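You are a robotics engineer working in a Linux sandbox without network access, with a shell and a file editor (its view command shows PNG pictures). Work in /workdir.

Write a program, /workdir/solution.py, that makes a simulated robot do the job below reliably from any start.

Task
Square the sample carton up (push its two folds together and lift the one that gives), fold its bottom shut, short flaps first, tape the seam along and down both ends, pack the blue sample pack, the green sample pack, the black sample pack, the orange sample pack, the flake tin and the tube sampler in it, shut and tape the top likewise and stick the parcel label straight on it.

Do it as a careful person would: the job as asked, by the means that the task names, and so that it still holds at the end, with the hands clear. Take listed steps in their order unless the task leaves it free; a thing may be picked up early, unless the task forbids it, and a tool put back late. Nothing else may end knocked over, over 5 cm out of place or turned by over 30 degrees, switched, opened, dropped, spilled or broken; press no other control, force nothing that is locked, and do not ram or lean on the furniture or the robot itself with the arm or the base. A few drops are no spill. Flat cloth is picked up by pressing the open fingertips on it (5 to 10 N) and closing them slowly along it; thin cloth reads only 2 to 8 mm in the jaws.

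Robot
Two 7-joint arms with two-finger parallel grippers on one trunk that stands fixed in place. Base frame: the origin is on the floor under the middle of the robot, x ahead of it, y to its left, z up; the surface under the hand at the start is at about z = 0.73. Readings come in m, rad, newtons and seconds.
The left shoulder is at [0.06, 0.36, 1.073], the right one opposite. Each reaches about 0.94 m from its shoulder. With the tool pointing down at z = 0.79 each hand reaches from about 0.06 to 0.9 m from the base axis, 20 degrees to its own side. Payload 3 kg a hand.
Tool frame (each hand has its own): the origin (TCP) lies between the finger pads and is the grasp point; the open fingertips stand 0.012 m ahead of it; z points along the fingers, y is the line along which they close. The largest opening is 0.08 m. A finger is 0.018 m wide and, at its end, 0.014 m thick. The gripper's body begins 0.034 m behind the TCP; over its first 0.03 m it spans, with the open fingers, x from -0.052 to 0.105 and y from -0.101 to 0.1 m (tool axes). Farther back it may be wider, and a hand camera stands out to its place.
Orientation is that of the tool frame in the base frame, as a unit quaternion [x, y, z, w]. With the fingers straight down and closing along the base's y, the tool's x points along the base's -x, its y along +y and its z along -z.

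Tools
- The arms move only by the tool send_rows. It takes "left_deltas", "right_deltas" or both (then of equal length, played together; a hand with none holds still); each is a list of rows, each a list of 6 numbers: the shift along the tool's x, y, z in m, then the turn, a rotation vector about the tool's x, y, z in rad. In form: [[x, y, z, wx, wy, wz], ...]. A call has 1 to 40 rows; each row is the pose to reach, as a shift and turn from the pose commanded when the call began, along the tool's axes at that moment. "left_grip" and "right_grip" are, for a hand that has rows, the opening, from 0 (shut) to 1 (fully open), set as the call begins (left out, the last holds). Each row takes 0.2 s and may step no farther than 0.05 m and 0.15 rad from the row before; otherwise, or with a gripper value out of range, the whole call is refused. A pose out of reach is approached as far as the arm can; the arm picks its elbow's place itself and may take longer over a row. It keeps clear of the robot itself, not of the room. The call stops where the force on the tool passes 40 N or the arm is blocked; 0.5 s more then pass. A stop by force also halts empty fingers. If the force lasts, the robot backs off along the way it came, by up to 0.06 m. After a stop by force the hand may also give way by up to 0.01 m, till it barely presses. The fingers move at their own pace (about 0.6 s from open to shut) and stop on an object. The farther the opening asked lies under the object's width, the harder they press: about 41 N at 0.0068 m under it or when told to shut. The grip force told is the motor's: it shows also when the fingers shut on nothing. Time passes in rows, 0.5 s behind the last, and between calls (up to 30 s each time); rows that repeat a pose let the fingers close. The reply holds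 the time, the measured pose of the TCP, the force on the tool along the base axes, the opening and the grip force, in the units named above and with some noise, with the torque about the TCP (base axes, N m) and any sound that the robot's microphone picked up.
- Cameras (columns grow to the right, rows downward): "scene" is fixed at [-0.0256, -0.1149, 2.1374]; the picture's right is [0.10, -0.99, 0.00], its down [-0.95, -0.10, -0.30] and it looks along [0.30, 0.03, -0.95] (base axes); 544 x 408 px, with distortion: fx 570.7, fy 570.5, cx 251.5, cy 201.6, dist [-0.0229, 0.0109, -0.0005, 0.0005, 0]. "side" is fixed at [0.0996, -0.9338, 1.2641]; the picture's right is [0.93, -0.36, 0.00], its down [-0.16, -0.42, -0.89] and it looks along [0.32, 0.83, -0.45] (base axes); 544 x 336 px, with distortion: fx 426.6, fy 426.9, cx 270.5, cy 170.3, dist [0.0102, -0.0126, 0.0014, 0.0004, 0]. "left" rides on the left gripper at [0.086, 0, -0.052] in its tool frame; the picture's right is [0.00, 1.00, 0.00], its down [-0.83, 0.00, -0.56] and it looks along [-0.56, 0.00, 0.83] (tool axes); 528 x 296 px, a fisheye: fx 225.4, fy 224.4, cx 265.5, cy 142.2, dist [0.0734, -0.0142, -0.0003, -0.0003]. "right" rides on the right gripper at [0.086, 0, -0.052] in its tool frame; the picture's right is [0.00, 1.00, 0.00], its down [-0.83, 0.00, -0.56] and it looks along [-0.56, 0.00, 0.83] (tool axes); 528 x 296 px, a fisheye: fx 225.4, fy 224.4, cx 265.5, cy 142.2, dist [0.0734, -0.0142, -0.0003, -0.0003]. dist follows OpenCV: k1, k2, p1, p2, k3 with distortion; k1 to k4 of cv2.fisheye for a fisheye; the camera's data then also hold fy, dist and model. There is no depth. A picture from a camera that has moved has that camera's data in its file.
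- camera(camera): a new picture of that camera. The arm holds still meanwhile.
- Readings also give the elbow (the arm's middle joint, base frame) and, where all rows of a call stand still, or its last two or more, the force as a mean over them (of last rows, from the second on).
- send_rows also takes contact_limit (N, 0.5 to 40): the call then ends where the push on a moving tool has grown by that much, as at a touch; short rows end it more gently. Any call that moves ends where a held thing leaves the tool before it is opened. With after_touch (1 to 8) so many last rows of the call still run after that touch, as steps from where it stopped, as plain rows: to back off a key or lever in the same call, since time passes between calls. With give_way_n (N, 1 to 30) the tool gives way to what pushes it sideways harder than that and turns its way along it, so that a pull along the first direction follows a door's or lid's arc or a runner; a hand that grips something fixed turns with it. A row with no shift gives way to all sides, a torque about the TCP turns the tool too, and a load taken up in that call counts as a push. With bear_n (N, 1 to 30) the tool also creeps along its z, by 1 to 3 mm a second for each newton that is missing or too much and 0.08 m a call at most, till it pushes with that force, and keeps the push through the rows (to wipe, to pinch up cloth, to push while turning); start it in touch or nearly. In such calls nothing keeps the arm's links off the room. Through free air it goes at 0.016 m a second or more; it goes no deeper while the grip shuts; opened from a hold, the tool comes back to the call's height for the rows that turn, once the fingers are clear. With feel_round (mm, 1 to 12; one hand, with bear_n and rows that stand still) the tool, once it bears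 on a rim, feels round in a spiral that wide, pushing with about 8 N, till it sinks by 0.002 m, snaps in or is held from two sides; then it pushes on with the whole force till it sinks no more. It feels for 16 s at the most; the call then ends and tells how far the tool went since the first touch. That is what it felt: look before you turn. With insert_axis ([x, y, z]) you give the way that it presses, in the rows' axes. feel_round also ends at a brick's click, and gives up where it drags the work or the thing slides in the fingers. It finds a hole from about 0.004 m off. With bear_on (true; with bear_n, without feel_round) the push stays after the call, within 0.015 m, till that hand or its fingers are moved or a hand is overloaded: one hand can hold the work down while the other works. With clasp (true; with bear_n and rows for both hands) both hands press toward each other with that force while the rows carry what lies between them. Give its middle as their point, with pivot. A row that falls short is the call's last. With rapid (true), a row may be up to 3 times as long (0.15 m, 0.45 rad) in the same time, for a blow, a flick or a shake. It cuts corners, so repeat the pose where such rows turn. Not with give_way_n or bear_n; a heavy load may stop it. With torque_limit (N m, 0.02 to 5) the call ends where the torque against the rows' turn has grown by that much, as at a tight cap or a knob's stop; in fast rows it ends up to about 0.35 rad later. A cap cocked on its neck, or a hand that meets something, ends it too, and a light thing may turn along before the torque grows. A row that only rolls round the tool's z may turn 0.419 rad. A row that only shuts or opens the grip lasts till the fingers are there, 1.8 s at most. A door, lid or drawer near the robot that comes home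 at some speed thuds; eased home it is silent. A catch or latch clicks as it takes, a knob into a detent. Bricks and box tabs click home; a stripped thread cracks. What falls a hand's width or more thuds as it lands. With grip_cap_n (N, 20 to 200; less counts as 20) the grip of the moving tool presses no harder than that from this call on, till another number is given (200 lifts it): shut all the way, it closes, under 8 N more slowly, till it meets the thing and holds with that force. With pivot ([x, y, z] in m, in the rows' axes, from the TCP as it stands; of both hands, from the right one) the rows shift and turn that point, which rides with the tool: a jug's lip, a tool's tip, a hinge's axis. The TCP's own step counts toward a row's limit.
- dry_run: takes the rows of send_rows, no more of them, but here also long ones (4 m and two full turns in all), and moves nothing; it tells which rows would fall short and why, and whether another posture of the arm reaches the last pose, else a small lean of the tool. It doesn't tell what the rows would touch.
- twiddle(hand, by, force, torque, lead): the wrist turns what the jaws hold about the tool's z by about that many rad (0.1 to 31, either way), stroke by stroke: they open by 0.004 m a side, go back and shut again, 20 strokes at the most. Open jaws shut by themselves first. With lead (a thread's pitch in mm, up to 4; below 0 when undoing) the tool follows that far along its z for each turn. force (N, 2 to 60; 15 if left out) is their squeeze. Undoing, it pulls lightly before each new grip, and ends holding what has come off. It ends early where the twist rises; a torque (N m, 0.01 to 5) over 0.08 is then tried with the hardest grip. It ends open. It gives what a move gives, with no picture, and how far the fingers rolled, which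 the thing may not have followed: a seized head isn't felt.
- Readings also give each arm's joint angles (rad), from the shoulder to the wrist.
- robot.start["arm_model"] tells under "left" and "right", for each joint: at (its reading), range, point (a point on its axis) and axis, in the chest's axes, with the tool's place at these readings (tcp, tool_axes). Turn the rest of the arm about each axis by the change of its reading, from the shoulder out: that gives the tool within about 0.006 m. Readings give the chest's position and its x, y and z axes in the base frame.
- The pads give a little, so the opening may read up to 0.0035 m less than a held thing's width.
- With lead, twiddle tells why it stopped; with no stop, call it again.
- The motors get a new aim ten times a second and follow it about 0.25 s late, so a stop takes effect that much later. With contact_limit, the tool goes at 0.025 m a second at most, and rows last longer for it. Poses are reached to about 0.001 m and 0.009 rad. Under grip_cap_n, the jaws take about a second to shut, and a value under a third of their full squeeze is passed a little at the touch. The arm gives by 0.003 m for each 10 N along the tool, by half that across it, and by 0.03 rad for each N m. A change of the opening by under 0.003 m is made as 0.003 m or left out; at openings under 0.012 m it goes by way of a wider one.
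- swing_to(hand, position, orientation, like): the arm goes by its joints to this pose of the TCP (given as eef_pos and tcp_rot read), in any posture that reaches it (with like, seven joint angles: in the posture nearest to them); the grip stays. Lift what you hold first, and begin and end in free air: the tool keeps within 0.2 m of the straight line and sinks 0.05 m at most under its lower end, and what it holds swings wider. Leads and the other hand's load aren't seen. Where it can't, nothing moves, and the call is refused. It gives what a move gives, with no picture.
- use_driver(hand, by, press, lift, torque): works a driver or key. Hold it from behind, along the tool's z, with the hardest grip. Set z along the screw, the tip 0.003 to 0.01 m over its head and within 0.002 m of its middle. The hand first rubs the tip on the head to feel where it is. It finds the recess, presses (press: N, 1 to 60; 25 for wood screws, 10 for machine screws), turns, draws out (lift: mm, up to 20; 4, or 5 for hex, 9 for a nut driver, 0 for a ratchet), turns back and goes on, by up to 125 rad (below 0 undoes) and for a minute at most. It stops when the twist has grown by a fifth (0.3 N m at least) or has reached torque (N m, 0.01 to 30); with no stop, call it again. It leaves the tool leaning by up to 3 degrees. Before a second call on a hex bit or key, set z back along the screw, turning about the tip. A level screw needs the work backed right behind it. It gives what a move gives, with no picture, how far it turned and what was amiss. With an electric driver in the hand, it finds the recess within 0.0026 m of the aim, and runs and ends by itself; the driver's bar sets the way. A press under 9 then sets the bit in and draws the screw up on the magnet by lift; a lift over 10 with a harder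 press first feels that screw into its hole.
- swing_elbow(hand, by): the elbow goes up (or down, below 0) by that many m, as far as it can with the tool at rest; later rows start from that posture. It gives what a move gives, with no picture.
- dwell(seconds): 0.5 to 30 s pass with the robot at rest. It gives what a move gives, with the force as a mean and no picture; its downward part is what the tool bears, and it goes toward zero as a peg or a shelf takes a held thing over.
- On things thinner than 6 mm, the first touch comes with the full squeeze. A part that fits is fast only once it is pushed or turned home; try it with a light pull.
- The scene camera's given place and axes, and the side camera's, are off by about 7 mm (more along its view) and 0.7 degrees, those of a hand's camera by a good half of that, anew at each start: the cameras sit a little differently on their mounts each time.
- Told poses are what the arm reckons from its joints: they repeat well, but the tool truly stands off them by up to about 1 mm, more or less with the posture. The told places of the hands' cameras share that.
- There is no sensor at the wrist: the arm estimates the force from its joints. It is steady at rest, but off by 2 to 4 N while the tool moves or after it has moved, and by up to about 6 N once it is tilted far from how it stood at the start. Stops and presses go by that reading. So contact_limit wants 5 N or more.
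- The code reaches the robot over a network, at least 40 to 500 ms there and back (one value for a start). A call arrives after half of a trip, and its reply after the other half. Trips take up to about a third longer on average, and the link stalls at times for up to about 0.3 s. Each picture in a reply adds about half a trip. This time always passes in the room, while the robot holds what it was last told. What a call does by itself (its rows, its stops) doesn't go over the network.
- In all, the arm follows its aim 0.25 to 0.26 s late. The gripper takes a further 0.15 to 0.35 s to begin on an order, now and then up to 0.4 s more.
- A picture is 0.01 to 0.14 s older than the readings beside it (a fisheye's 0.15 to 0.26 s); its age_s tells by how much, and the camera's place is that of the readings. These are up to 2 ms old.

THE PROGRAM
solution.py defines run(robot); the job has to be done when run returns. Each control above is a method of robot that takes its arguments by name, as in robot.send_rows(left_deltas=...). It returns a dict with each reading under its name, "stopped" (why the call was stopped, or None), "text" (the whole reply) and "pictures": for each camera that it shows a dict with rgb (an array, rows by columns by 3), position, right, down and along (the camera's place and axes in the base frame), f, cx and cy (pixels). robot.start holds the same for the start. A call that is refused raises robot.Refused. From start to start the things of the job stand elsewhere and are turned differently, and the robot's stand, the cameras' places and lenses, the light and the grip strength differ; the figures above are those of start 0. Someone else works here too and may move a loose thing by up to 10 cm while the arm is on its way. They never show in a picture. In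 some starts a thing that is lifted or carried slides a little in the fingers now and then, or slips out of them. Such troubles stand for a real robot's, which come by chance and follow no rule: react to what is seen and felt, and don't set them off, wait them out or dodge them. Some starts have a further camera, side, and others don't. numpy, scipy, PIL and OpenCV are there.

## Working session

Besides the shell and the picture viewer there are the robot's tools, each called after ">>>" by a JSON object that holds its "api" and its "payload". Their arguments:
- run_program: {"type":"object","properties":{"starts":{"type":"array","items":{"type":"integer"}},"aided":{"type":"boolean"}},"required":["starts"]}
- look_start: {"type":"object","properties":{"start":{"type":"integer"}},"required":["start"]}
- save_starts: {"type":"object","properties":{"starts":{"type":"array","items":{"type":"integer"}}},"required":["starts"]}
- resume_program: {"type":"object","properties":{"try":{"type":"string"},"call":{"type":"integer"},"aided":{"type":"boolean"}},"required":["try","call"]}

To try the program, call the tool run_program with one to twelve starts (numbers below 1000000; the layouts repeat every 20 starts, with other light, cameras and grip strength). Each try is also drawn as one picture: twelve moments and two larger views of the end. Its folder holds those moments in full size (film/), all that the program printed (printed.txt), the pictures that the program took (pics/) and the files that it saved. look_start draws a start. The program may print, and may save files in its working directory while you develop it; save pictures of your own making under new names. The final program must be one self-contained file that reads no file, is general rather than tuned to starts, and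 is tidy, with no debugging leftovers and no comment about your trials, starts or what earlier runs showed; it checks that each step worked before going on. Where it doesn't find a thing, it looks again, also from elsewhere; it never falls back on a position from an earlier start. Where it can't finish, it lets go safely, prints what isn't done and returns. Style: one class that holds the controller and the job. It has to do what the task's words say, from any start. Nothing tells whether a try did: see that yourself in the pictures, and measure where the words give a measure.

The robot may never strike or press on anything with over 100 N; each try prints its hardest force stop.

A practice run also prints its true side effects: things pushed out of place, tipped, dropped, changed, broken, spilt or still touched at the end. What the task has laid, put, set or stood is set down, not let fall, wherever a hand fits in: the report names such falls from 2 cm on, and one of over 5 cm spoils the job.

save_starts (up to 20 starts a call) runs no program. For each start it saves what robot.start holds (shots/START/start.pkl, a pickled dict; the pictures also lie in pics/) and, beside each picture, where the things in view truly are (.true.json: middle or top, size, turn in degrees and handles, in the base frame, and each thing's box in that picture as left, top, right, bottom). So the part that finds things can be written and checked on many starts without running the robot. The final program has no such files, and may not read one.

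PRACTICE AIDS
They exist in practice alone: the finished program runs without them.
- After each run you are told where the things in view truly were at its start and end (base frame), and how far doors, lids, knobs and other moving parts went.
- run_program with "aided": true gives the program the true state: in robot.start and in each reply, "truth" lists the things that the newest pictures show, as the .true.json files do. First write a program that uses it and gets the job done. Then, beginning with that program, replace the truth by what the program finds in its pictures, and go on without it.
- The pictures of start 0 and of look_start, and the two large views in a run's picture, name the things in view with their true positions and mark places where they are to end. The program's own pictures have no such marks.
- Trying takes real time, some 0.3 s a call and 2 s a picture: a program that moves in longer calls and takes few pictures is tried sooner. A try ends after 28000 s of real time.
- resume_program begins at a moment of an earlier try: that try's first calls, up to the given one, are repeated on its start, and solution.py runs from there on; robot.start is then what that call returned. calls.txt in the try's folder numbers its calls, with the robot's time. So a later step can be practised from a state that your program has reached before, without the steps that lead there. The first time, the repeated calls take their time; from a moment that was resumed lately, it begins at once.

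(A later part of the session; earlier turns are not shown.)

```bash
cd /workdir; sed -n 130,152p src/p0b_ways.py; cat src/p1_move.py
```

```text
def pressing(point, toward, tilt, camera):
    """A hand that comes down to press on a point, leaning to one side, with its camera on that side (1) or not (-1)."""
    return [at_tips(point + Z * height, lean(toward, tilt, toward * camera)) for height in (0.1, 0.008)]


def gun_grip(place, seat=SEAT):
    """The hand on the tape gun that lies with its disc at x, y and some turn."""
    turn = spin(Z, place[2])
    return vec(*place[:2], GUN_LEVEL) + turn @ (seat[0] - DISC), turn @ seat[1]


def gun_taking(place):
    """The hand comes down behind the gun's roll and moves up to it, where it bears the gun's weight best."""
    return [shifted(gun_grip(place), Z * height - heading(place[2]) * back) for height, back in ((0.042, 0.009), (0, 0.009), (0, 0))]


def gun_nip(place, pitch, height=0):
    """The fingertips on just the top of the gun's handle, the hand leaning forward."""
    forward = heading(place[2])
    return at_tips(gun_grip(place)[0] - forward * 0.02 + Z * (0.007 + height), lean(forward, pitch, -forward))


class OutOfReach(RuntimeError):
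    """An arm cannot take a pose."""


class Packer:
    """The controller of the two arms, and the job that they do."""

    def __init__(self, robot):
        self.robot = robot
        self.troubles = (RuntimeError, ValueError, robot.Refused)
        self.reading = dict(robot.start)
        self.aim = {hand: self.pose(hand) for hand in HANDS}
        chest, axes = np.array(robot.start['chest position']), np.array(robot.start['chest axes'])
        self.arms = {hand: dict(at=np.array(model['at']), range=np.array(model['range']),
                                point=chest + model['point'] @ axes, axis=unit(model['axis'] @ axes),
                                tcp=chest + model['tcp'] @ axes, tool=(model['tool_axes'] @ axes).T)
                     for hand, model in robot.start['arm_model'].items() if hand in HANDS}
        self.mount = {hand: np.zeros(6) for hand in HANDS}
        self.table_hue = {}
        self.things = {'table': level_block(0.6, 0, 0, TABLE - 0.1, (2, 3, 0.1))[None],
                       'stand': level_block(0, 0, 0, TABLE, (0.35, 1, 0.025))[None]}
        self.places, self.goods, self.held = {}, {}, {}
        self.carton = self.former = self.views = self.wrist_roll = self.way_back = None
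        self.seat, self.untaped, self.strength, self.sounds = SEAT, set(LEGS), 0, ''
        self.alarmed = self.gun_out = False
        self.stowed, self.barred = Counter(), []

    # ------------------------------------------------------------------ readings

    def pose(self, hand):
        return vec(*self.reading[hand + '_eef_pos']), Rotation.from_quat(self.reading[hand + '_tcp_rot']).as_matrix()

    def force(self, hand):
        return vec(*self.reading[hand + '_ft_force'])

    def opening(self, hand):
        return self.reading[hand + '_opening']

    def joints(self, hand):
        return vec(*self.reading[hand + '_joint angles'])

    def call(self, control, **arguments):
        reply = getattr(self.robot, control)(**arguments)
        self.reading.update(reply)
        self.sounds += reply.get('text', '').partition('heard:')[2].partition('\n')[0]
        return reply

    # ------------------------------------------------------------------ planning

    def forward(self, hand, postures):
        """For each posture: the tool's place and axes, and a point on each joint's axis with that axis."""
        arm = self.arms[hand]
        turn, shift, points, lines = np.tile(np.eye(3), (len(postures), 1, 1)), np.zeros((len(postures), 3)), [], []
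        for point, axis, angle in zip(arm['point'], arm['axis'], (postures - arm['at']).T[..., None, None]):
            cross = np.cross(np.eye(3), axis)
            points.append(turn @ point + shift)
            lines.append(turn @ axis)
            turn = turn @ (np.eye(3) + np.sin(angle) * cross + (1 - np.cos(angle)) * (cross @ cross))
            shift = points[-1] - turn @ point
        return turn @ arm['tcp'] + shift, turn @ arm['tool'], np.stack(points, 1), np.stack(lines, 1)

    def solve(self, hand, places, axes, postures, lift):
        """The postures that the given ones pass into at these poses, with the elbows lifted or not, and whether they reach them."""
        low, high = self.arms[hand]['range'].T
        for remaining in range(30 if lift else 9, 0, -1):
            at, turned, points, lines = self.forward(hand, postures)
            miss = np.c_[places - at, 0.15 * np.cross(turned, axes, axis=1).sum(2)]
            if not lift and np.abs(miss).max() < 0.001:
                break
            slopes = np.concatenate([np.cross(lines, at[:, None] - points), 0.3 * lines], 2)
            ease = -0.3 * ((2 * postures - low - high) / (high - low)) ** 7
            ease[:, :3] += np.cross(lines[:, :3], points[:, 3:4] - points[:, :3])[..., 2]
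            ease *= lift and remaining > 3
            for _ in range(2):
                rest = miss[..., None] - slopes.transpose(0, 2, 1) @ ease[..., None]
                change = ease + (slopes @ np.linalg.solve(slopes.transpose(0, 2, 1) @ slopes + 1e-4 * np.eye(6), rest))[..., 0]
                stuck = np.where(change > 0, postures >= high, postures <= low)
                slopes[stuck] = 0
                if not stuck.any():
                    break
            postures = np.clip(postures + change / np.maximum(np.abs(change).max(1, keepdims=True) / 0.4, 1), low, high)
        return postures, (np.linalg.norm(miss, axis=1) < 0.002) & ((turned * axes).sum((1, 2)) > 2.9)

    def freedom(self, hand, postures):
        """How far from awkward the postures are: 0 at worst, 1 is plenty. Other joints make up for one at its end, but not for the elbow."""
        low, high = self.arms[hand]['range'].T
        _, _, upper_roll, elbow, _, wrist, _ = postures.T
        return np.minimum.reduce([np.clip(np.minimum(postures - low, high - postures).min(1) / 0.3, 0.3, 1), (high[3] - elbow) / 0.3,
                                  (elbow - 0.65) / 0.3, (wrist + 0.1) / 0.5, (2.2 - np.abs(upper_roll)) / 0.8])

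    def balls(self, hand, postures):
        """Middles of the balls that fill the hand and the arm; the last is the elbow."""
        at, turned, points, lines = self.forward(hand, postures)
        forearm = lines[:, 4] * np.sign(((points[:, 4] - points[:, 3]) * lines[:, 4]).sum(1, keepdims=True))
        links = [points[:, 5] - forearm * back - lines[:, 5] * inward * OUTWARD[hand][1] for back, inward, _ in ARM_BALLS]
        links += [points[:, 2] * 0.6 + points[:, 1] * 0.4, points[:, 3]]
        return np.concatenate([at[:, None] + HAND_BALLS[:, :3] @ turned.transpose(0, 2, 1), np.stack(links, 1)], 1)

    def radii(self, hand, laden=False):
        return LADEN if hand == 'right' and (laden or self.held.get(hand) == 'gun') else BARE

    def clearance(self, points):
        """How far each point is from the nearest of the things that stand around."""
        return distances(points, np.concatenate(list(self.things.values())))

    def rate(self, hand, ways, seeds, laden):
        """For each pose of each way of a hand, begun from the best of the seeds: the room left, the posture and the balls."""
        postures, rooms, tracks = [np.tile(seeds, (len(ways), 1))], [], []
        for poses in zip(*ways):
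            places, axes = (np.repeat(part, len(seeds), 0) for part in zip(*poses))
            posture, reached = self.solve(hand, places, axes, postures[-1], seeds is SEEDS and not tracks)
            postures.append(posture)
            tracks.append(self.balls(hand, posture))
            gaps = np.minimum(self.clearance(tracks[-1]), np.linalg.norm(tracks[-1] - SHOULDERS[OTHER[hand]], axis=2) - SHOULDER_GIRTH)
            gaps[:, :3] = np.minimum(gaps[:, :3], np.linalg.norm((tracks[-1][:, :3] - SHOULDERS[hand])[..., :2], axis=2) - SHOULDER_GIRTH)
            gap = (gaps - self.radii(hand, laden)).min(1)
            rooms.append(np.minimum.reduce([np.where(reached, self.freedom(hand, posture), -2), gap / 0.03 + 0.3,
                                            (tracks[-1][:, -1, 2] - 1.05) / 0.1]))
        effort = np.abs(postures[1] - self.joints(hand)).sum(1)
        best = (np.min(rooms, 0) - 0.01 * effort).reshape(len(ways), -1).argmax(1) + np.arange(len(ways)) * len(seeds)
        return [np.array(each)[:, best] for each in (rooms, postures[1:], tracks)]

    def rate_plans(self, plans, starts=None, alone=False, laden=False):
        """The room that each pose of each plan leaves to joints' ends, things and the other arm, and the postures.

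        A plan is a way for one hand or both. It begins near the postures given by starts(hand), or else in the best ones.
        """
        rooms, postures = [], {}
        tracks = {hand: self.balls(hand, self.joints(hand)[None])[None] for hand in HANDS}
        for hand in plans[0]:
            seeds = starts(hand)[None] if starts else SEEDS
            room, postures[hand], tracks[hand] = self.rate(hand, [plan[hand] for plan in plans], seeds, laden)
            rooms.append(room)
        if not alone or len(postures) == 2:
            reach = self.radii('right', laden) + BARE[:, None]
            rooms.append([(np.linalg.norm(left[:, :, None] - right[:, None], axis=3) - reach).min((1, 2)) / 0.03 + 0.3
                          for left, right in zip(*np.broadcast_arrays(tracks['left'], tracks['right']))])
        return np.min(rooms, 0), postures

    def least_rooms(self, plans, **options):
        """The least room that each plan leaves: none with a pose that was not reached before.

        An idle hand is taken to go aside, unless it holds something.
        """
        room = np.zeros(len(plans))
        for hands in {frozenset(plan) for plan in plans}:
            alike = [index for index, plan in enumerate(plans) if set(plan) == hands]
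            room[alike] = self.rate_plans([plans[index] for index in alike], alone=hands >= set(self.held), **options)[0].min(0)
        for (hand, barred), (index, plan) in product(self.barred, enumerate(plans)):
            if any(mismatch(pose, barred) < 0.025 for pose in plan.get(hand, ())):
                room[index] = min(room[index], -0.3)
        return room

    def rank(self, build, variants, enough=0.8, least=-0.5, **options):
        """The few variants whose plans leave most room; of those that leave enough, the first ones."""
        variants = list(variants)
        room = np.full(len(variants), -2.0)
        for first in range(0, len(variants), 32):
            if room.max() < enough:
                room[first:first + 32] = self.least_rooms([build(*variant) for variant in variants[first:first + 32]], **options)
        if room.max(initial=-2) < least:
            raise OutOfReach('it is out of reach')
        order = np.argsort(0.1 * np.linspace(0, 1, len(room)) - np.minimum(room, enough))[:4]
        self.note('rank', variants[order[0]], room[order])
        return [variants[index] for index in order if room[index] >= min(0.4, room[order[0]])]

    # ------------------------------------------------------------------ moving

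    def move(self, plan, grip=None, step=0.045, turn=0.14, rest=0, **options):
        """Take one hand or both through their poses. Tells whether a touch ended it."""
        rows = filled({hand: [self.aim[hand], *way, *way[-1:] * rest] for hand, way in plan.items()}, step, turn)
        grips = grip if isinstance(grip, dict) else dict.fromkeys(plan, grip)
        options.update({hand + '_grip': float(width / 0.08) for hand, width in grips.items() if width is not None})
        while any(rows.values()):
            for hand, way in portion(rows, 0, 40).items():
                place, axes = self.aim[hand]
                options[hand + '_deltas'] = [np.r_[(p - place) @ axes, rotvec(axes.T @ a)].tolist() for p, a in way]
            reply = self.call('send_rows', **options)
            stopped, short = reply['stopped'] or '', re.search(r'out of reach.*?row (\d+)', reply['text'])
            done, missed = int(short[1]) if short else 40, 0
            for hand, way in portion(rows, 0, done).items():
                self.aim[hand] = self.pose(hand) if short or stopped or 'bear_n' in options else way[-1]
                missed = max(missed, np.linalg.norm(self.aim[hand][0] - way[-1][0]), 0.12 * np.linalg.norm(self.aim[hand][1] - way[-1][1]))
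            if 'contact_limit' in options and 'the force on the tool' in stopped:
                return True
            self.held = {hand: thing for hand, thing in self.held.items() if f'({hand} hand): the held thing left' not in reply['text']}
            if stopped:
                raise RuntimeError(stopped)
            if short and missed > 0.012:
                self.barred += [(hand, way[-1]) for hand, way in plan.items() if f'{hand} hand out of reach' in reply['text']]
                raise OutOfReach('a pose was out of reach')
            rows = filled({hand: [self.aim[hand], *way[done:]] for hand, way in rows.items()}, 0.049, 0.149)
        return False

    def shift(self, hand, by, **options):
        return self.move({hand: [shifted(self.aim[hand], by)]}, **options)

    def squeeze(self, hand, width):
        self.move({hand: [self.aim[hand]]}, grip=width, rest=5)
        self.strength = max(self.strength, self.reading[hand + '_grip_force'])
        return self.opening(hand)

    def release(self, hand, width):
        self.held.pop(hand, None)
        self.squeeze(hand, width)

    def bear(self, hand, force, within=0.022):
        """Press down with this force, on what must lie so near, and go on doing so."""
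        start, axes = self.aim[hand]
        self.move({hand: [(start, axes)]}, rest=11, bear_n=force, bear_on=True, insert_axis=(-axes[2]).tolist())
        if np.linalg.norm(self.aim[hand][0] - start) > within:
            raise RuntimeError('the carton was not under the hand')

    def carry(self, plan, **options):
        """Go through a plan with the carton in the hands. After a trouble, take it back to where the plan began."""
        try:
            self.move(portion(plan, 1), **options)
        except self.troubles:
            lead = list(plan)[-1]
            reached = np.argmin([mismatch(pose, self.aim[lead]) for pose in plan[lead]])
            self.move({hand: way[max(reached - 1, 0)::-1] for hand, way in plan.items()}, **options)
            raise

    def swing(self, plan):
        """One hand after the other goes by its joints into the best posture for a plan, over its start if it can, and then there."""
        for hand, best in self.rate_plans([plan], alone=True)[1].items():
            place, axes = plan[hand][0]
            ends = [vec(*place[:2], max(place[2], CLEAR - sunk)) + aside
                    for sunk in (-0.06, 0, 0.07, 0.14) for aside in (OUTWARD[hand] * 0.1, *BOWS / 2)]
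            ways = [{hand: [(point, axes) for point in np.linspace(place, end, 7)]} for end in ends]
            rooms, postures = self.rate_plans(ways, lambda _: best[0, 0])
            self.rise(hand)
            for pick in np.argsort(0.005 * np.arange(len(ends)) - np.minimum(rooms[1:].min(0), 0.3) - np.minimum(rooms[-1], 0.5))[:6]:
                with suppress(self.robot.Refused):
                    self.call('swing_to', hand=hand, position=ends[pick].tolist(), like=postures[hand][-1, pick].tolist(),
                              orientation=Rotation.from_matrix(axes).as_quat().tolist())
                    break
            else:
                raise RuntimeError('the arm found no way')
            self.aim[hand] = self.pose(hand)
            self.move({hand: plan[hand][:1]})

    def lift_elbows(self, hands):
        """Elbows drift aside as the arms move; the plans count on their being up."""
        for hand in hands:
            now, (place, axes) = self.joints(hand)[None], self.pose(hand)
            best = self.solve(hand, place[None], axes[None], now, True)[0]
            if abs(best - now)[0, 2] > 0.25:
                self.note('elbow', now, best)
                self.call('swing_elbow', hand=hand, by=0.004 + float(np.ptp(self.balls(hand, np.r_[now, best])[:, -1, 2])))
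                self.note('elbow', self.joints(hand))

    def glide(self, plan, grip=None, spare=0.1):
        """Go to where a plan begins, straight or in a bow, if the way there and the plan leave nearly the room that they can."""
        self.lift_elbows(plan)
        straight = filled({hand: [self.aim[hand], way[0]] for hand, way in plan.items()}, 0.04, 0.13)
        count = max(map(len, straight.values()))
        bends = np.sin(np.linspace(0, np.pi, count + 1))
        routes = [{hand: [shifted(pose, bow * bend) for pose, bend in zip([self.aim[hand], *way], bends)]
                   for hand, way in straight.items()} for bow in BOWS]
        rooms = self.rate_plans([joined(route, filled(plan, 0.2, 0.5)) for route in routes], self.joints)[0]
        there = rooms[1:count + 1].min(0)
        good = ((there >= np.clip(rooms[[0, count]].min(0), -0.5, 0.4) - spare)
                & (rooms[count:].min(0) >= min(0.4, self.rate_plans([plan], alone=True)[0].min()) - spare))
        if good.any():
            self.move(portion(routes[np.where(good, np.minimum(there, 0.4) - 0.01 * np.arange(len(BOWS)), -9).argmax()], 1), grip)
            self.lift_elbows(plan)
            self.aim.update({hand: self.pose(hand) for hand in plan})
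        return good.any()

    def rise(self, hand):
        """Lift a hand clear of all things. One that gets stuck well over the table has to swing from there."""
        height = CLEAR - self.aim[hand][0][2]
        way = raised(hand, self.aim[hand], *np.linspace(0, height, 4))
        try:
            if height > 0.02 and not self.glide({hand: way[-1:]}):
                self.move({hand: way})
        except OutOfReach:
            if self.aim[hand][0][2] < TABLE + 0.115:
                raise

    def park(self, hand):
        home = {hand: [(vec(0.42, 0, 1.1) + OUTWARD[hand] * 0.5, frame(-Z, -X))]}
        if np.linalg.norm(self.aim[hand][0] - home[hand][0][0]) > 0.02:
            self.rise(hand)
            if not self.glide(home):
                self.swing(home)

    def approach(self, plan, grip=None, others=()):
        """Bring the hands through free air to where a plan begins, or one of the others if that spares a swing. Gives that plan."""
        for hand in set(HANDS) - {*plan, *self.held}:
            self.park(hand)
        for spare, choice in product((0.1, 0.35) if set(plan) & set(self.held) else (0.1,), (plan, *others)):
            if set(choice) == set(plan) and self.glide(choice, grip, spare):
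                return choice
        for hand in list(plan)[1:]:
            self.park(hand)
        self.swing(plan)
        self.move(portion(plan, 0, 1), grip)
        return plan

    def begin(self, build, variants, grip=None, **options):
        """Bring the hands to the start of one of the best variants of a plan. Gives that plan."""
        best, *others = (build(*variant) for variant in self.rank(build, variants, **options))
        return self.approach(best, grip, others)
```

```bash
cd /workdir; sed -n 1,50p src/p4_job.py; cat src/p6_run.py; sed -n 245,266p runs/089_start155/log.txt | cut -c1-260; ls runs/089_start155 | head -20; ls runs/089_start155/pics | head -60
```

```text
    # ------------------------------------------------------------------ surveying

    def survey(self):
        """Find the flat carton, fit the hand cameras' seats on its outline, and find what stands around it."""
        for ahead in (0.47, 0.38, 0.58):
            self.approach({hand: [(vec(ahead, 0, 1.23) + OUTWARD[hand] * 0.22, lean(X, 15, -X))] for hand in HANDS}, 0.08)
            above = [self.picture(hand) for hand in HANDS]
            guess = self.find_flat_carton(above, vec(ahead + 0.08, -0.05), 0.3)
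            if guess is None:
                continue
            middle = vec(*guess[:2], TABLE) + heading(guess[2]) * WIDTH / 2
            views = self.look({hand: middle + OUTWARD[hand] * 0.27 for hand in HANDS}, (180, 150, 120, 90), 0, 0.3)
            views += self.look(dict.fromkeys(HANDS, middle), (98, 125), 0, 0.42)
            fit = partial(self.fit, views, self.brown, carton_shape, spread=(0.02, 0.02, 5, 0.01), reaches=(9, 6, 4, 3, 2, 2), calibrate=True)
            carton, share = fit(self.by_slit(views[2:], fit(guess)[0]))
            self.note('flat', carton, share, self.mount)
            self.places = {'board': self.find_board(above[:1] + views[:1], middle + Y * 0.3),
                           'gun': self.find_gun(views[1::2], middle - Y * 0.25, 0.2),
                           'label': self.find_label(above[1:] + views[1:2], middle - Y * 0.42, 0.2)}
            if share > 0.6 and all(place is not None for place in self.places.values()):
                self.places['leaflet'] = self.find_leaflet(above, vec(self.places['board'][0] + 0.225, middle[1] + 0.05))
                self.note(self.places)
                self.carton = self.former = carton
                return self.mark_things()

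    def mark_things(self):
        """Put blocks round the things that the arms have to keep clear of."""
        label = self.places['label']
        self.things.update(board=flat_blocks(TABLE, (*BOARD[:2], 0.04))(*self.places['board']),
                           feeder=flat_blocks(TABLE, (0.14, 0.12, FEEDER))(*(label + heading(label[2]) * 0.02)),
                           leaflet=leaflet_blocks(*self.places['leaflet'], 0.15))
        self.mark_gun()

    def mark_gun(self):
        gun = self.places['gun']
        roll = [level_block(*gun[:2], gun[2] + turn, TABLE, (0.102, 0.06, 0.055)) for turn in (0, 60, 120)]
        self.things['gun'] = np.array([*roll, level_block(*(gun - spin(Z, gun[2]) @ (0.04, 0.026, 0))[:2], gun[2], TABLE, (0.3, 0.04, 0.045))])

    def rate_places(self, stages, places, bar=-3, laden=False):
        """The room that the stages leave at each place. Places that come under the bar are not followed up."""
        plans, room, kept = [stages(place) for place in places], np.ones(len(places)), np.arange(len(places))
        while kept.size and (options := [next(plans[index], None) for index in kept])[0]:
            room[kept] = np.minimum(room[kept], self.least_rooms(sum(options, []), laden=laden).reshape(len(kept), -1).max(1))
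            kept = kept[room[kept] > bar]
        return room

    def choose_place(self, rate, near, margin, best=None, most=-1):
        """The nearest place with a margin that is rated as having room enough, else the roomiest, if it beats the best so far.

    # ------------------------------------------------------------------ the job

    def steps(self):
        """Each step of the job: its name, how it is done, and how to tell that it worked."""
        def flaps_between(flaps, low, high):
            return lambda: low < self.carton[flaps].min() and self.carton[flaps].max() < high

        return [
            ('finding the things', self.survey, lambda: self.carton is not None),
            ('squaring the carton up', self.square_up, lambda: self.carton[CORNER] > 75),
            ('standing it up', self.stand_up, lambda: len(self.carton) > RIM),
            ('spreading the long bottom flaps', self.spread_long_flaps, flaps_between(LONG, -135, -25)),
            ('folding the short bottom flaps', self.fold_short_flaps, flaps_between(SHORT, 45, 135)),
            ('folding the long bottom flaps', self.fold_long_flaps, flaps_between(LONG, 25, 135)),
            ('taping the bottom', self.tape_seam, self.is_taped),
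            ('turning the carton over', self.turn_over, lambda: self.carton[RIM] < WALL + FLAP / 2),
            ('spreading the long top flaps', self.spread_long_flaps, flaps_between(LONG, -135, -25)),
            ('spreading the short top flaps', self.spread_short_flaps, flaps_between(SHORT, -135, -25)),
            *((f'packing the {name}', partial(self.pack, index), partial(self.is_packed, index)) for index, (name, *_) in enumerate(GOODS)),
            ('shutting the top', self.fold_top, flaps_between(LONG, 25, 135)),
            ('taping the top', self.tape_seam, self.is_taped),
            ('laying the label on', self.lay_label, lambda: self.label_on_carton() is not None),
            ('pressing the label down straight', self.press_label, self.is_labelled)]

    def back_off(self):
        """Bring the hands clear, one after the other lest they lift the carton, and put the gun back. An idle hand opens."""
        self.aim = {hand: self.pose(hand) for hand in HANDS}
        for hand, pose in list(self.aim.items()):
            away = unit((pose[0] - self.aim[OTHER[hand]][0]) * (1, 1, 0)) * 0.008 - pose[1][:, 2] * 0.015
            with suppress(*self.troubles):
                self.move({hand: raised(hand, shifted(pose, away), 0, 0.06)}, None if hand in self.held else min(self.opening(hand) + 0.015, 0.08), 0.01)
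        for action in (*[self.put_gun_back] * 3, *(partial(self.park, hand) for hand in HANDS)):
            with suppress(*self.troubles):
                action()

    def let_go(self):
        """Set down what a hand still holds where it was taken."""
        for hand in [hand for hand, thing in self.held.items() if thing != 'gun']:
            self.move(portion(self.approach({hand: self.way_back}), 1), step=0.005, contact_limit=7)
            self.release(hand, min(self.opening(hand) + 0.015, 0.08))

    def attempt(self, name, step, worked):
        """Do a step till it has worked. After a trouble, back off and look at the carton anew."""
        for _ in range(6):
            troubled = False
            try:
                if 'gun' in self.held.values():
                    self.put_gun_back()
                step()
            except self.troubles as trouble:
                print(f'Trouble in {name}: {trouble}')
                self.note('TROUBLE', name, trouble)
                troubled = True
                self.back_off()
            with suppress(*self.troubles):
                if troubled and self.carton is not None:
                    self.see_carton()
                if worked():
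                    return True
        return False

    def run(self):
        steps = self.steps()
        while steps and self.attempt(*steps[0]):
            del steps[0]
        with suppress(*self.troubles):
            self.let_go()
        self.back_off()
        print('Not done: ' + ', '.join(name for name, *_ in steps) if steps else 'The parcel is packed, taped and labelled.')
#110 274s glide<park<approach  l p[0.4202 0.5003 1.1011] F[-0.1 -1.1 -0.2] o0.0801 
#111 277s glide<approach<see_gun  r p[ 0.4727 -0.2588  0.887 ] F[-0.3  0.9  0.9] o0.0475 
      T bT=1
#112 277s picture<see_gun<take_gun right 
gun [ 0.5384 -0.2384 -4.4299] 0.834 0.971
rank (array([ 0.5384, -0.2284, -4.4299]),) [0.429  0.4271 0.5906 0.6233]
rank (array([ 0.5384, -0.2284, -4.4299]),) [0.429]
rank (0,) [0.6151 0.4729]
#113 279s glide<approach<begin  r p[ 0.4476 -0.2565  0.811 ] F[-0.3  0.3  1. ] o0.0475 
#114 280s close_on_gun<draw_gun<take_gun  r p[ 0.4483 -0.258   0.8107] F[-0.1  1.6 -0.1] o0.0475 
#115 282s close_on_gun<draw_gun<take_gun  r p[ 0.4487 -0.2583  0.776 ] F[0.8 0.8 0.7] o0.0475 
#116 285s squeeze<close_on_gun<draw_gun  r p[ 0.4488 -0.2585  0.7761] F[ 1.7 -0.5  1. ] o0.0218 
#117 286s draw_gun<take_gun<tape_seam  r p[ 0.4486 -0.248   0.7761] F[ 0.9  0.1 -0.3] o0.0218 
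#118 289s squeeze<draw_gun<take_gun  r p[ 0.4486 -0.2483  0.776 ] F[ 0.4  0.  -1. ] o0.0477 
#119 290s draw_gun<take_gun<tape_seam  r p[ 0.4487 -0.2482  0.8257] F[ 0.6  0.8 -0.2] o0.0477 
#120 291s glide<approach<see_gun  r p[ 0.4684 -0.2494  0.8877] F[ 0.3  1.1 -0.8] o0.0477 
#121 291s picture<see_gun<take_gun right 
gun [ 0.5374 -0.2327 -3.4915] 0.826 0.971
#122 294s close_on_gun<take_gun<tape_seam  r p[ 0.4585 -0.2545  0.7983] F[0.2 0.2 1.3] o0.0477 
#123 297s close_on_gun<take_gun<tape_seam  r p[ 0.4609 -0.2551  0.7569] F[-2.   1.3  0.3] o0.0477 stopped in row 11 (right hand): the force on the tool changed by as much as was asked; the commanded pose now lies on the row's line, as far along as the tool got
TROUBLE taping the bottom the tape gun was not caught
#124 300s back_off<back_off  l p[0.4197 0.508  1.1756] F[-1.2 -0.5  1.1] o0.0801 
calls.txt
film
film.png
ik.pkl
log.txt
pics
printed.txt
shot002.pkl
shot003.pkl
shot005.pkl
shot006.pkl
shot008.pkl
shot009.pkl
shot011.pkl
shot012.pkl
shot019.pkl
shot020.pkl
shot022.pkl
shot023.pkl
shot044.pkl
000_left.json
000_left.png
000_right.json
000_right.png
000_scene.json
000_scene.png
000_side.json
000_side.png
002_left.json
002_left.png
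003_right.json
003_right.png
006_left.json
006_left.png
007_right.json
007_right.png
009_left.json
009_left.png
010_right.json
010_right.png
013_left.json
013_left.png
014_right.json
014_right.png
023_left.json
023_left.png
024_right.json
024_right.png
027_left.json
027_left.png
028_right.json
028_right.png
057_left.json
057_left.png
058_right.json
058_right.png
063_right.json
063_right.png
073_left.json
073_left.png
074_right.json
074_right.png
080_right.json
080_right.png
092_left.json
092_left.png
093_right.json
093_right.png
095_left.json
095_left.png
096_right.json
096_right.png
104_left.json
104_left.png
105_right.json
105_right.png
108_left.json
108_left.png
109_right.json
109_right.png
```

```bash
cd /workdir; sed -n 46,110p src/p4_job.py; sed -n 100,184p src/p4c_pack.py; sed -n 272,337p src/p0b_ways.py
```

```text
        return room

    def choose_place(self, rate, near, margin, best=None, most=-1):
        """The nearest place with a margin that is rated as having room enough, else the roomiest, if it beats the best so far.

        Where room is short, the places between those of the first grid are tried too.
        """
        board, gun = self.places['board'], self.places['gun']
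        grid = np.array([*product(board[0] + np.arange(-0.075, 0.08, 0.025), np.arange(board[1] - 0.21, gun[1] + 0.14, -0.025), range(-20, 95, 10))])
        grid = grid[np.argsort(np.linalg.norm(wrap(grid - near, 180) * (1, 1, 0.002), axis=1))]
        for shift, enough in ((0, 0.6), ((0.0125, 0.0125, 5), 0.25), ((0.0125, 0, 0), 0.15), ((0, 0.0125, 5), 0.15)):
            places = (grid + shift)[[margin(place) > 0 and self.clearance(placed(FOOTPRINT, place)).min() > 0.02 for place in grid + shift]]
            for first in range(0, len(places), 24):
                if most < enough:
                    room = np.minimum(rate(places[first:first + 24], most), 0.6)
                    if room.max() > most:
                        best, most = places[first + room.argmax()], room.max() + 0.02
        self.note('places', len(places), best, most)
        if best is None:
            raise OutOfReach('there is no room for the carton')
        return best

    def off_gun(self, place):
        """How far the carton at a place stays from where the hand comes down on the gun."""
        return placed(FOOTPRINT, place)[:, 1].min() - self.places['gun'][1] - (0.09 if 'gun home' in self.places else 0.115)

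    def off_goods(self, place):
        """How far its spread flaps stay from where the hand comes down on the goods."""
        return self.places['board'][1] - 0.165 - placed(WINGS, place)[:, 1].max()

    # ------------------------------------------------------------------ watching the carton

    def carton_axes(self):
        """The middle of the standing carton's rim, and the directions along and across its seam."""
        return axes_at(self.carton, self.carton[RIM])

    def expect(self, part, value):
        """The next moves are to change the carton so; the next look tells whether they did."""
        self.former, self.carton = self.carton, self.carton.copy()
        self.carton[part] = value

    def fit_carton(self, views, guess, turns=range(-24, 25, 6), loose=1):
        """Fit the carton where it is expected and, if it is loose and not there, wherever it may have been moved."""
        folds = (3, 10, 10, 10, 10, 1e-6) if len(guess) > RIM else (8 if guess[CORNER] > 5 else 0.01,)
        fit = partial(self.fit, views, self.brown, carton_shape, spread=np.r_[vec(0.01, 0.01, 4) * loose, folds], reaches=(10, 6, 4, 3, 2))
        fits = [fit(guess)]
        if fits[0][1] < 0.6 and loose == 1:
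            fits.append(fit(self.seek(views, self.brown, carton_shape, guess, 0.13, turns)))
        self.note('carton', *[part for pair in fits for part in pair])
        values, share = max(fits, key=itemgetter(1))
        if values[CORNER] < 5:
            values[CORNER] = 2
        return values, share

    def see_carton(self):
        """Look at the carton with the empty hands, and from other sides if it is not made out."""
        hands = [hand for hand in HANDS if hand not in self.held]
        for attempt in range(3):
            middle = carton_shape(*self.carton)[:, 0].mean(0)
            self.views = self.look(dict.fromkeys(hands, middle), (120, 90, 150, 60)[attempt:], 0, 0.38 + 0.03 * attempt)
            values, share = self.fit_carton(self.views, self.carton, range(-90, 90, 6))
            rivals = [self.former] * (self.former is not self.carton)
            if len(self.former) > RIM:
                rivals += [np.where(flap, self.former, self.carton) for flap in np.diag(np.abs(self.former - self.carton) > 45)[4:] if flap.any()]
            if share < 0.7 and len(self.carton) < RIM:
        self.release(hand, GOODS[index][1][1] + 0.013)
        self.move({hand: way[2::-1]}, step=0.025)

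    def is_packed(self, index):
        """Look into the carton for one of the goods."""
        if self.held:
            return False
        self.over_stack(index)
        return self.find_goods(self.views, GOODS[index], self.carton, 0.075, TABLE + 2 * CARD + PACK[2] * (index // 2)) is not None

    # ------------------------------------------------------------------ labelling

    def choose_roll(self):
        """How far the hand that pinches the label is rolled, for its wrist to stay within reach."""
        self.wrist_roll, = self.rank(partial(label_pinch, self.places['label']), zip(LABEL_ROLLS), 0.4)[0]
        return self.wrist_roll

    def take_label(self):
        """Look at the label on its feeder, pinch its free end and peel it off."""
        for attempt in range(3):
            around = vec(*self.places['label'][:2], TABLE + FEEDER)
            place = self.find_label(self.look({'right': around}, (270, 225, 180), -25, 0.22 + 0.08 * attempt), around, 0.12)
            if place is not None:
                break
        else:
            raise RuntimeError('the label was not found')
        self.places['label'] = place
        plan = label_pinch(place, self.choose_roll())
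        self.approach(plan, 0.04)
        self.move(portion(plan, 1, 2), step=0.02, rest=1)
        self.move(portion(plan, 2, 3), step=0.008, rest=1)
        self.move(portion(plan, 3, 5), step=0.005, rest=1)
        self.held['right'], self.way_back = 'label', plan['right'][:3:-1]
        with suppress(RuntimeError):
            self.squeeze('right', 0)
        self.move(portion(plan, 5), 0, 0.008)
        if self.find_label([self.picture('right')], place, 0.03) is not None:
            self.held.clear()
            raise RuntimeError('the label was not caught')

    def lay_label(self):
        """Set the label's hanging end on the carton's top beside the seam, and lay the rest down after it."""
        if not self.held:
            self.slide_for(partial(label_stages, self.choose_roll()), TOP_HOLDS)
            self.take_label()
        self.see_carton()
        plan = self.begin(partial(label_arc, self.carton, self.wrist_roll), LAYS)
        self.confirm_carton(['right'])
        self.move(portion(plan, 1, 2), step=0.02, rest=5)
        self.move(portion(plan, 2, 3), step=0.005, rest=2)
        self.move(portion(plan, 3, 8), step=0.008)
        self.move(portion(plan, 8, 9), step=0.002, contact_limit=6)
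        self.held.clear()
        for poses, width in zip(pairwise(plan['right'][8:]), LABEL_OPENINGS):
            self.move({'right': poses}, width)
        self.move(portion(plan, -2), turn=0.06)
        self.bear('right', 8)
        self.shift('right', Z * 0.07, step=0.006)
        self.see_carton()

    def label_on_carton(self):
        """Place and turn of the label in the last views of the carton, or None."""
        return self.find_label(self.views, self.carton, 0.09, LOW_RIM + CARD, self.carton[2])

    def press_label(self):
        """Press the label down from end to end with the fingertips."""
        def build(hand, turn):
            ways = [pressing(vec(x, y, TABLE + LOW_RIM + CARD) + heading(yaw) * ahead, heading(yaw + turn), 0, 1) for ahead in (0.04, 0, -0.04)]
            return {hand: [ways[0][0]] + [way[1] for way in ways]}

        place = self.label_on_carton()
        if place is None:
            raise RuntimeError('the label was not found on the carton')
        x, y, yaw = place
        (hand, way), = self.begin(build, product(HANDS[::-1], (180, 0)), 0.035).items()
        for pose in way[1:]:
            self.move({hand: [shifted(pose, Z * 0.03), pose]}, step=0.02)
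            self.bear(hand, 8)
            self.shift(hand, Z * 0.035, step=0.01)
        self.see_carton()

    def is_labelled(self):
        place = self.label_on_carton()
        return place is not None and abs(wrap(place[2] - self.carton[2], 180)) < 6

    return [shifted(pose, -out * aside + Z * lift) for aside, lift in ((0.018, 0.22 - level), (0.012, 0.06), (0.005, 0.02), (0, 0))]


def label_pinch(place, roll):
    """The right hand slips a finger under the label's free end and lifts that end; shut, it then peels the label off."""
    forward = heading(place[2])
    end = vec(*place[:2], TABLE + FEEDER) - forward * LABEL[0] / 2
    axes = lean(-forward, 35, np.cross(Z, forward)) @ spin(Y, roll)
    steps = ((0, -0.05, 0.08), (-0.004, 0, 0.0265), (0.0164, 0, -0.0025), (0.0218, 0, -0.0025),
             (0.027, 0, 0.018), (0.028, 0, 0.04), (0.03, 0, 0.07), (0.06, 0, 0.17))
    return {'right': [at_tips(end + spin(Z, place[2]) @ step, axes) for step in steps]}


def label_arc(place, roll, end, side):
    """The right hand sets the hanging label's far end down on the carton, beside the seam, and swings the rest about it.

    In the last poses it opens and leans over: the finger on the glue stays, and the other comes down on the label.
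    """
    top, along, across = axes_at(place, LOW_RIM + CARD)
    spot, along = top + across * side * LABEL_ASIDE, along * end
    axis, end = np.cross(Z, along), spot + along * LABEL[0] / 2 + (Z * 0.94 - along * 0.34) * 0.02
    steps = ((76, 0.1), (76, 0.02), (76, -0.002), (62, -0.001), (48, -0.001), (34, -0.001), (20, -0.001), (8, -0.001), (0, -0.002))
    tips = [(end + spin(axis, angle) @ along * -0.076 + Z * lift, 20) for angle, lift in steps]
    tips += [(tips[-1][0] + spin(axis, -tilt) @ along * width / 2, tilt)
             for width, tilt in (*product(LABEL_OPENINGS, [20]), *product(LABEL_OPENINGS[-1:], (4, -12)))]
    return {'right': [at_tips(point, lean(-along, tilt, axis) @ spin(Y, roll)) for point, tilt in tips]}


# Stages of the job at a place of the carton: each is a list of plans, of which one has to be within reach.

def work_stages(rim, works, place):
    for work in works:
        yield work_plans(rim, [place], work)


def bottom_stages(lying, pinches, place):
    yield from work_stages(HIGH_RIM, (FOLD_SHORT, SPREAD_LONG, FOLD_LONG), place)
    yield [stand_up_plan(lying, place, *pinch) for pinch in pinches]


def taping_stages(height, pitch, place):
    rim, along, _ = axes_at(place, height)
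    yield [whole_stroke(rim, along, pitch)]
    yield [far_end_plan(rim, along, *hold) for hold in FAR_END_HOLDS]
    yield [near_end_plan(rim, along, pitch, *hold) for hold in NEAR_END_HOLDS]


def turning_stages(place):
    foot, _, across = axes_at(place, 0)
    yield [{hand: way[:2] + way[4:-3:2] + way[-3:] for hand, way in turn_over_plan(foot, across * np.sign(across[1])).items()}]
    yield work_plans(LOW_RIM, [place], SPREAD_LONG)


def packing_stages(place):
    for index in (0, 1):
        yield [{'left': packing_way(place, index, side)} for side in (1, -1)]


def top_stages(place):
    yield [folding_plan(*axes_at(place, LOW_RIM), *fold) for fold in FOLDS]


def label_stages(roll, place):
    yield [label_arc(place, roll, *lay) for lay in LAYS]
```

```bash
cd /workdir; sed -n '/==== 18/,$p' runs/089_start127/log.txt | cut -c1-240 | head -90; sed -n 108,127p src/p3_find.py
```

```text
==== 18 laying the label on
rank (15,) [ 0.7497  0.8941  0.6902 -0.2951]
places 510 [ 0.4418  0.0659 -0.268 ] 1.15
rank (270,) [1. 1. 1.]
#552 1209s glide<rise<park  l p[0.376  0.1737 1.0802] F[-1.6  0.3 -0.3] o0.0800 
#553 1211s glide<park<approach  l p[0.4206 0.5006 1.0983] F[-2.5  1.5 -1. ] o0.0800 
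#554 1216s glide<approach<begin  r p[ 0.5056 -0.4268  0.9376] F[0.  0.1 0.1] o0.0799 
#555 1216s picture<look<take_label right 
label [ 0.5125 -0.4086 -2.8855] 0.927 0.777
rank (15,) [ 0.7398  0.9455  0.6998 -0.3025]
#556 1218s glide<approach<take_label  r p[ 0.4469 -0.4587  0.895 ] F[ 0.5 -0.6  1.1] o0.0398 
#557 1220s take_label<lay_label  r p[ 0.4443 -0.4076  0.8403] F[-0.8 -1.2  1. ] o0.0398 
#558 1222s take_label<lay_label  r p[ 0.4645 -0.4095  0.811 ] F[ 0.1 -1.1  0.9] o0.0398 
#559 1224s take_label<lay_label  r p[ 0.4755 -0.4093  0.832 ] F[ 0.8 -0.1  0.3] o0.0398 
      T label=[0.511,-0.408,0.815],-93.0,0
#560 1226s squeeze<take_label<lay_label  r p[ 0.4754 -0.4092  0.8315] F[0.9 0.5 0. ] o0.0004 
      T pack0-1=-0.054,-0.004,0.749,y0,t0 pack0+1=0.033,-0.004,0.748,y1,t7 pack1-1=-0.052,-0.002,0.772,y1,t0 pack1+1=0.022,-0.007,0.770,y0,t7  tin2-1=-0.044,-0.003,0.795,y0,t0 pler2+1=0.014,-0.005,0.797,y0,t7 label=[0.519,-0.408,0.822],-93.
#561 1231s take_label<lay_label  r p[ 0.5094 -0.4108  0.9837] F[0.2 0.1 0.1] o0.0004 
      T label=[0.532,-0.408,0.941],-93.0,63
#562 1231s picture<take_label<lay_label right 
      T label=[0.532,-0.409,0.94],-93.0,63
label [ 0.4814 -0.4123 35.4217] 0.082 0.028
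rank (120,) [1. 1. 1. 1.]
#563 1234s glide<approach<begin  l p[0.3782 0.1753 1.0444] F[-1.3  1.3 -0.4] o0.0800 
#564 1234s picture<look<see_carton left 
carton [ 0.4423  0.0652 -0.1469 90.8067 98.8515 90.     92.7533 90.      0.104 ] 0.883
rank (-1, -1) [1.     1.     0.5851 0.0257]
#565 1235s glide<rise<park  l p[0.3789 0.1756 1.0811] F[-1.   0.3 -1.3] o0.0800 
#566 1238s glide<park<approach  l p[0.4196 0.5005 1.0997] F[-1.2  1.5  0.4] o0.0800 
#567 1244s glide<approach<begin  r p[0.4686 0.1015 1.04  ] F[ 0.  -0.1  0.1] o0.0004 
      T label=[0.479,0.105,0.993],-90.0,77
#568 1244s picture<confirm_carton<lay_label right 
      T label=[0.482,0.106,0.993],-90.0,72
carton [ 0.4423  0.0652 -0.1496 90.9423 98.8515 90.     92.7533 90.      0.104 ] 0.076
carton [ 0.4473  0.0607  0.5128 94.2078 98.8515 90.     92.5935 90.      0.104 ] 0.798
#569 1247s lay_label  r p[0.4696 0.1027 0.9608] F[ 0.1 -0.5 -0.4] o0.0004 
      T label=[0.482,0.106,0.914],-90.0,75
#570 1249s lay_label  r p[0.4698 0.1032 0.9389] F[ 0.6 -0.3  0.2] o0.0004 
      T label=[0.482,0.106,0.892],-90.0,75
#571 1252s lay_label  r p[0.4132 0.1031 0.877 ] F[ 0.2 -0.2 -0.3] o0.0004 
      T label=[0.453,0.106,0.86],-90.0,22
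#572 1254s lay_label  r p[0.4114 0.1034 0.8648] F[1.2 0.1 0.2] o0.0004 
      T label=[0.453,0.106,0.854],-90.0,3
#573 1256s lay_label  r p[0.4187 0.1029 0.8679] F[ 1.1 -0.5 -0.8] o0.0144 
      T label=[0.453,0.106,0.855],-90.0,9
#574 1257s lay_label  r p[0.4226 0.1035 0.8693] F[ 0.7  0.4 -0.2] o0.0224 
      T label=[0.449,0.106,0.858],-90.0,30
#575 1258s lay_label  r p[0.4263 0.1032 0.8703] F[ 1.6  0.7 -0.3] o0.0304 
#576 1260s lay_label  r p[0.43   0.1027 0.8716] F[ 1.7  1.2 -1.1] o0.0394 
#577 1261s lay_label  r p[0.4347 0.1029 0.8733] F[ 1.5  0.6 -0.8] o0.0474 
#578 1262s lay_label  r p[0.4382 0.1028 0.8743] F[ 0.7  0.6 -1.2] o0.0564 
#579 1265s lay_label  r p[0.4453 0.1033 0.8606] F[ 0.9 -1.6 -0.5] o0.0564 
      T label=[0.454,0.106,0.863],-90.0,35
#580 1268s bear<lay_label  r p[0.4454 0.1034 0.8561] F[-1.4 -2.7  7.6] o0.0559 
      T pack0-1=-0.054,-0.003,0.749,y0,t0 pack0+1=0.034,-0.003,0.748,y0,t7 pack1-1=-0.051,-0.001,0.772,y0,t0 pack1+1=0.023,-0.006,0.770,y0,t7  tin2-1=-0.043,-0.002,0.795,y0,t0 pler2+1=0.014,-0.004,0.797,y0,t7 label=[0.456,0.108,0.86],-87.0,
#581 1271s lay_label  r p[0.4464 0.1027 0.9231] F[0.9 0.5 0. ] o0.0564 
      T label=[0.413,0.105,0.899],-90.0,100
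rank (120,) [ 1.      1.      1.     -1.4969]
#582 1276s glide<approach<begin  l p[0.3807 0.174  1.0443] F[-1.7  0.4  0.6] o0.0800 r p[ 0.3809 -0.0454  1.0417] F[ 0.1 -0.5 -0.7] o0.0800 
      T label=[0.413,-0.066,1.009],69.0,90
elbow [[ 1.627 -0.379 -0.815  2.424 -0.318  1.007 -0.028]] [[ 1.3045 -0.2963 -0.5118  2.4315 -0.1681  0.9778 -0.1458]]
#583 1278s lift_elbows<glide<approach  r p[ 0.3808 -0.0454  1.0425] F[-0.3 -0.6 -0.6] o0.0800 
      T label=[0.41,-0.067,1.009],91.0,90
elbow [ 1.36  -0.305 -0.564  2.428 -0.187  0.986 -0.126]
#584 1278s picture<look<see_carton left 
      T label=[0.41,-0.067,1.009],92.0,90
#585 1278s picture<look<see_carton right 
      T label=[0.41,-0.067,1.009],93.0,90
carton [ 0.4423  0.0662 -0.5706 91.4384 98.8515 90.     93.0983 90.      0.104 ] 0.528 [ 0.4423  0.0662 -0.5706 91.4384 98.8515 90.     93.0983 90.      0.104 ] 0.528
label [0.3825 0.0173 0.3572] 0.168 0.296
NOT WORKED laying the label on
rank (15,) [ 0.7398  0.9455  0.6998 -0.3025]
places 510 [ 0.4423  0.0662 -0.5706] 1.15
rank (270,) [1. 1. 1.]
#586 1280s glide<rise<park  l p[0.38   0.1742 1.0803] F[-0.9 -0.4  0.4] o0.0800 
      T label=[0.411,-0.067,1.009],79.0,89
#587 1282s glide<park<approach  l p[0.4218 0.4995 1.1012] F[-2.2 -0.6 -0.1] o0.0800 
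      T label=[0.413,-0.068,1.009],60.0,90
#588 1287s glide<approach<begin  r p[ 0.5117 -0.4305  0.9379] F[ 1.8 -0.7 -0.1] o0.0800 
      T label=[0.474,-0.415,0.909],-91.0,86
#589 1287s picture<look<take_label right 
      T label=[0.475,-0.415,0.909],-90.0,86
label [ 0.4486 -0.4311 47.1478] 0.286 0.394
rank (270,) [1. 1. 1.]
#590 1289s glide<approach<begin  r p[ 0.5125 -0.4171  1.018 ] F[ 1.5 -0.7 -1.2] o0.0800 
      T label=[0.473,-0.404,0.988],-89.0,89
elbow [[ 0.737 -0.258 -0.976  2.393  0.255  1.005  1.21 ]] [[ 0.4664 -0.1892 -0.7164  2.3881  0.3528  1.0287  1.1324]]
#591 1290s lift_elbows<glide<approach  r p[ 0.5124 -0.4173  1.0177] F[ 1.5 -0.9 -0.6] o0.0800 
      T label=[0.472,-0.405,0.988],-90.0,90
elbow [ 0.588 -0.211 -0.836  2.389  0.319  1.021  1.157]
        ring = DISC + [heading(angle) * 0.043 for angle in range(0, 360, 15)]
        rolls = [vec(*place[:2], GUN_LEVEL + 0.02) + ring * (1, side, 1) @ spin(Z, -place[2] - turn) for side in (-1, 1) for turn in (0, 180)]
        tape = self.values_at(views, lambda view: view['hue'] @ (1, -1) > 0.7, np.array(rolls))[0].mean(1)
        self.note('upturned', place, share, tape)
        return place + Z * 180 * tape.argmax() if share > 0.3 and tape.argmax() < 2 and tape.max() > 0.2 else None

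    def find_label(self, views, around, reach, height=FEEDER, yaw=0):
        """Place of the label's middle and its turn, or None."""
        score, guess = self.search(views, self.white, TABLE + height, LABEL, around, reach, yaw + np.arange(-45, 46, 3))
        place, share = self.fit(views, self.white, flat_blocks(TABLE + height, (*LABEL, 0.0004)), guess,
                                (0.005, 0.005, 4), (4, 3, 2), 0.005)
        self.note('label', place, score, share)
        return place if score > 0.4 and share > 0.4 else None

    def find_leaflet(self, views, around):
        guess = self.seek(views, self.white, leaflet_blocks, vec(*around[:2], 0), 0.15, range(-20, 21, 4), 0.0125)
        return self.fit(views, self.white, leaflet_blocks, guess, (0.02, 0.02, 5), (6, 4, 3), 0.015)[0]

    def note(self, *items):
        pass
```

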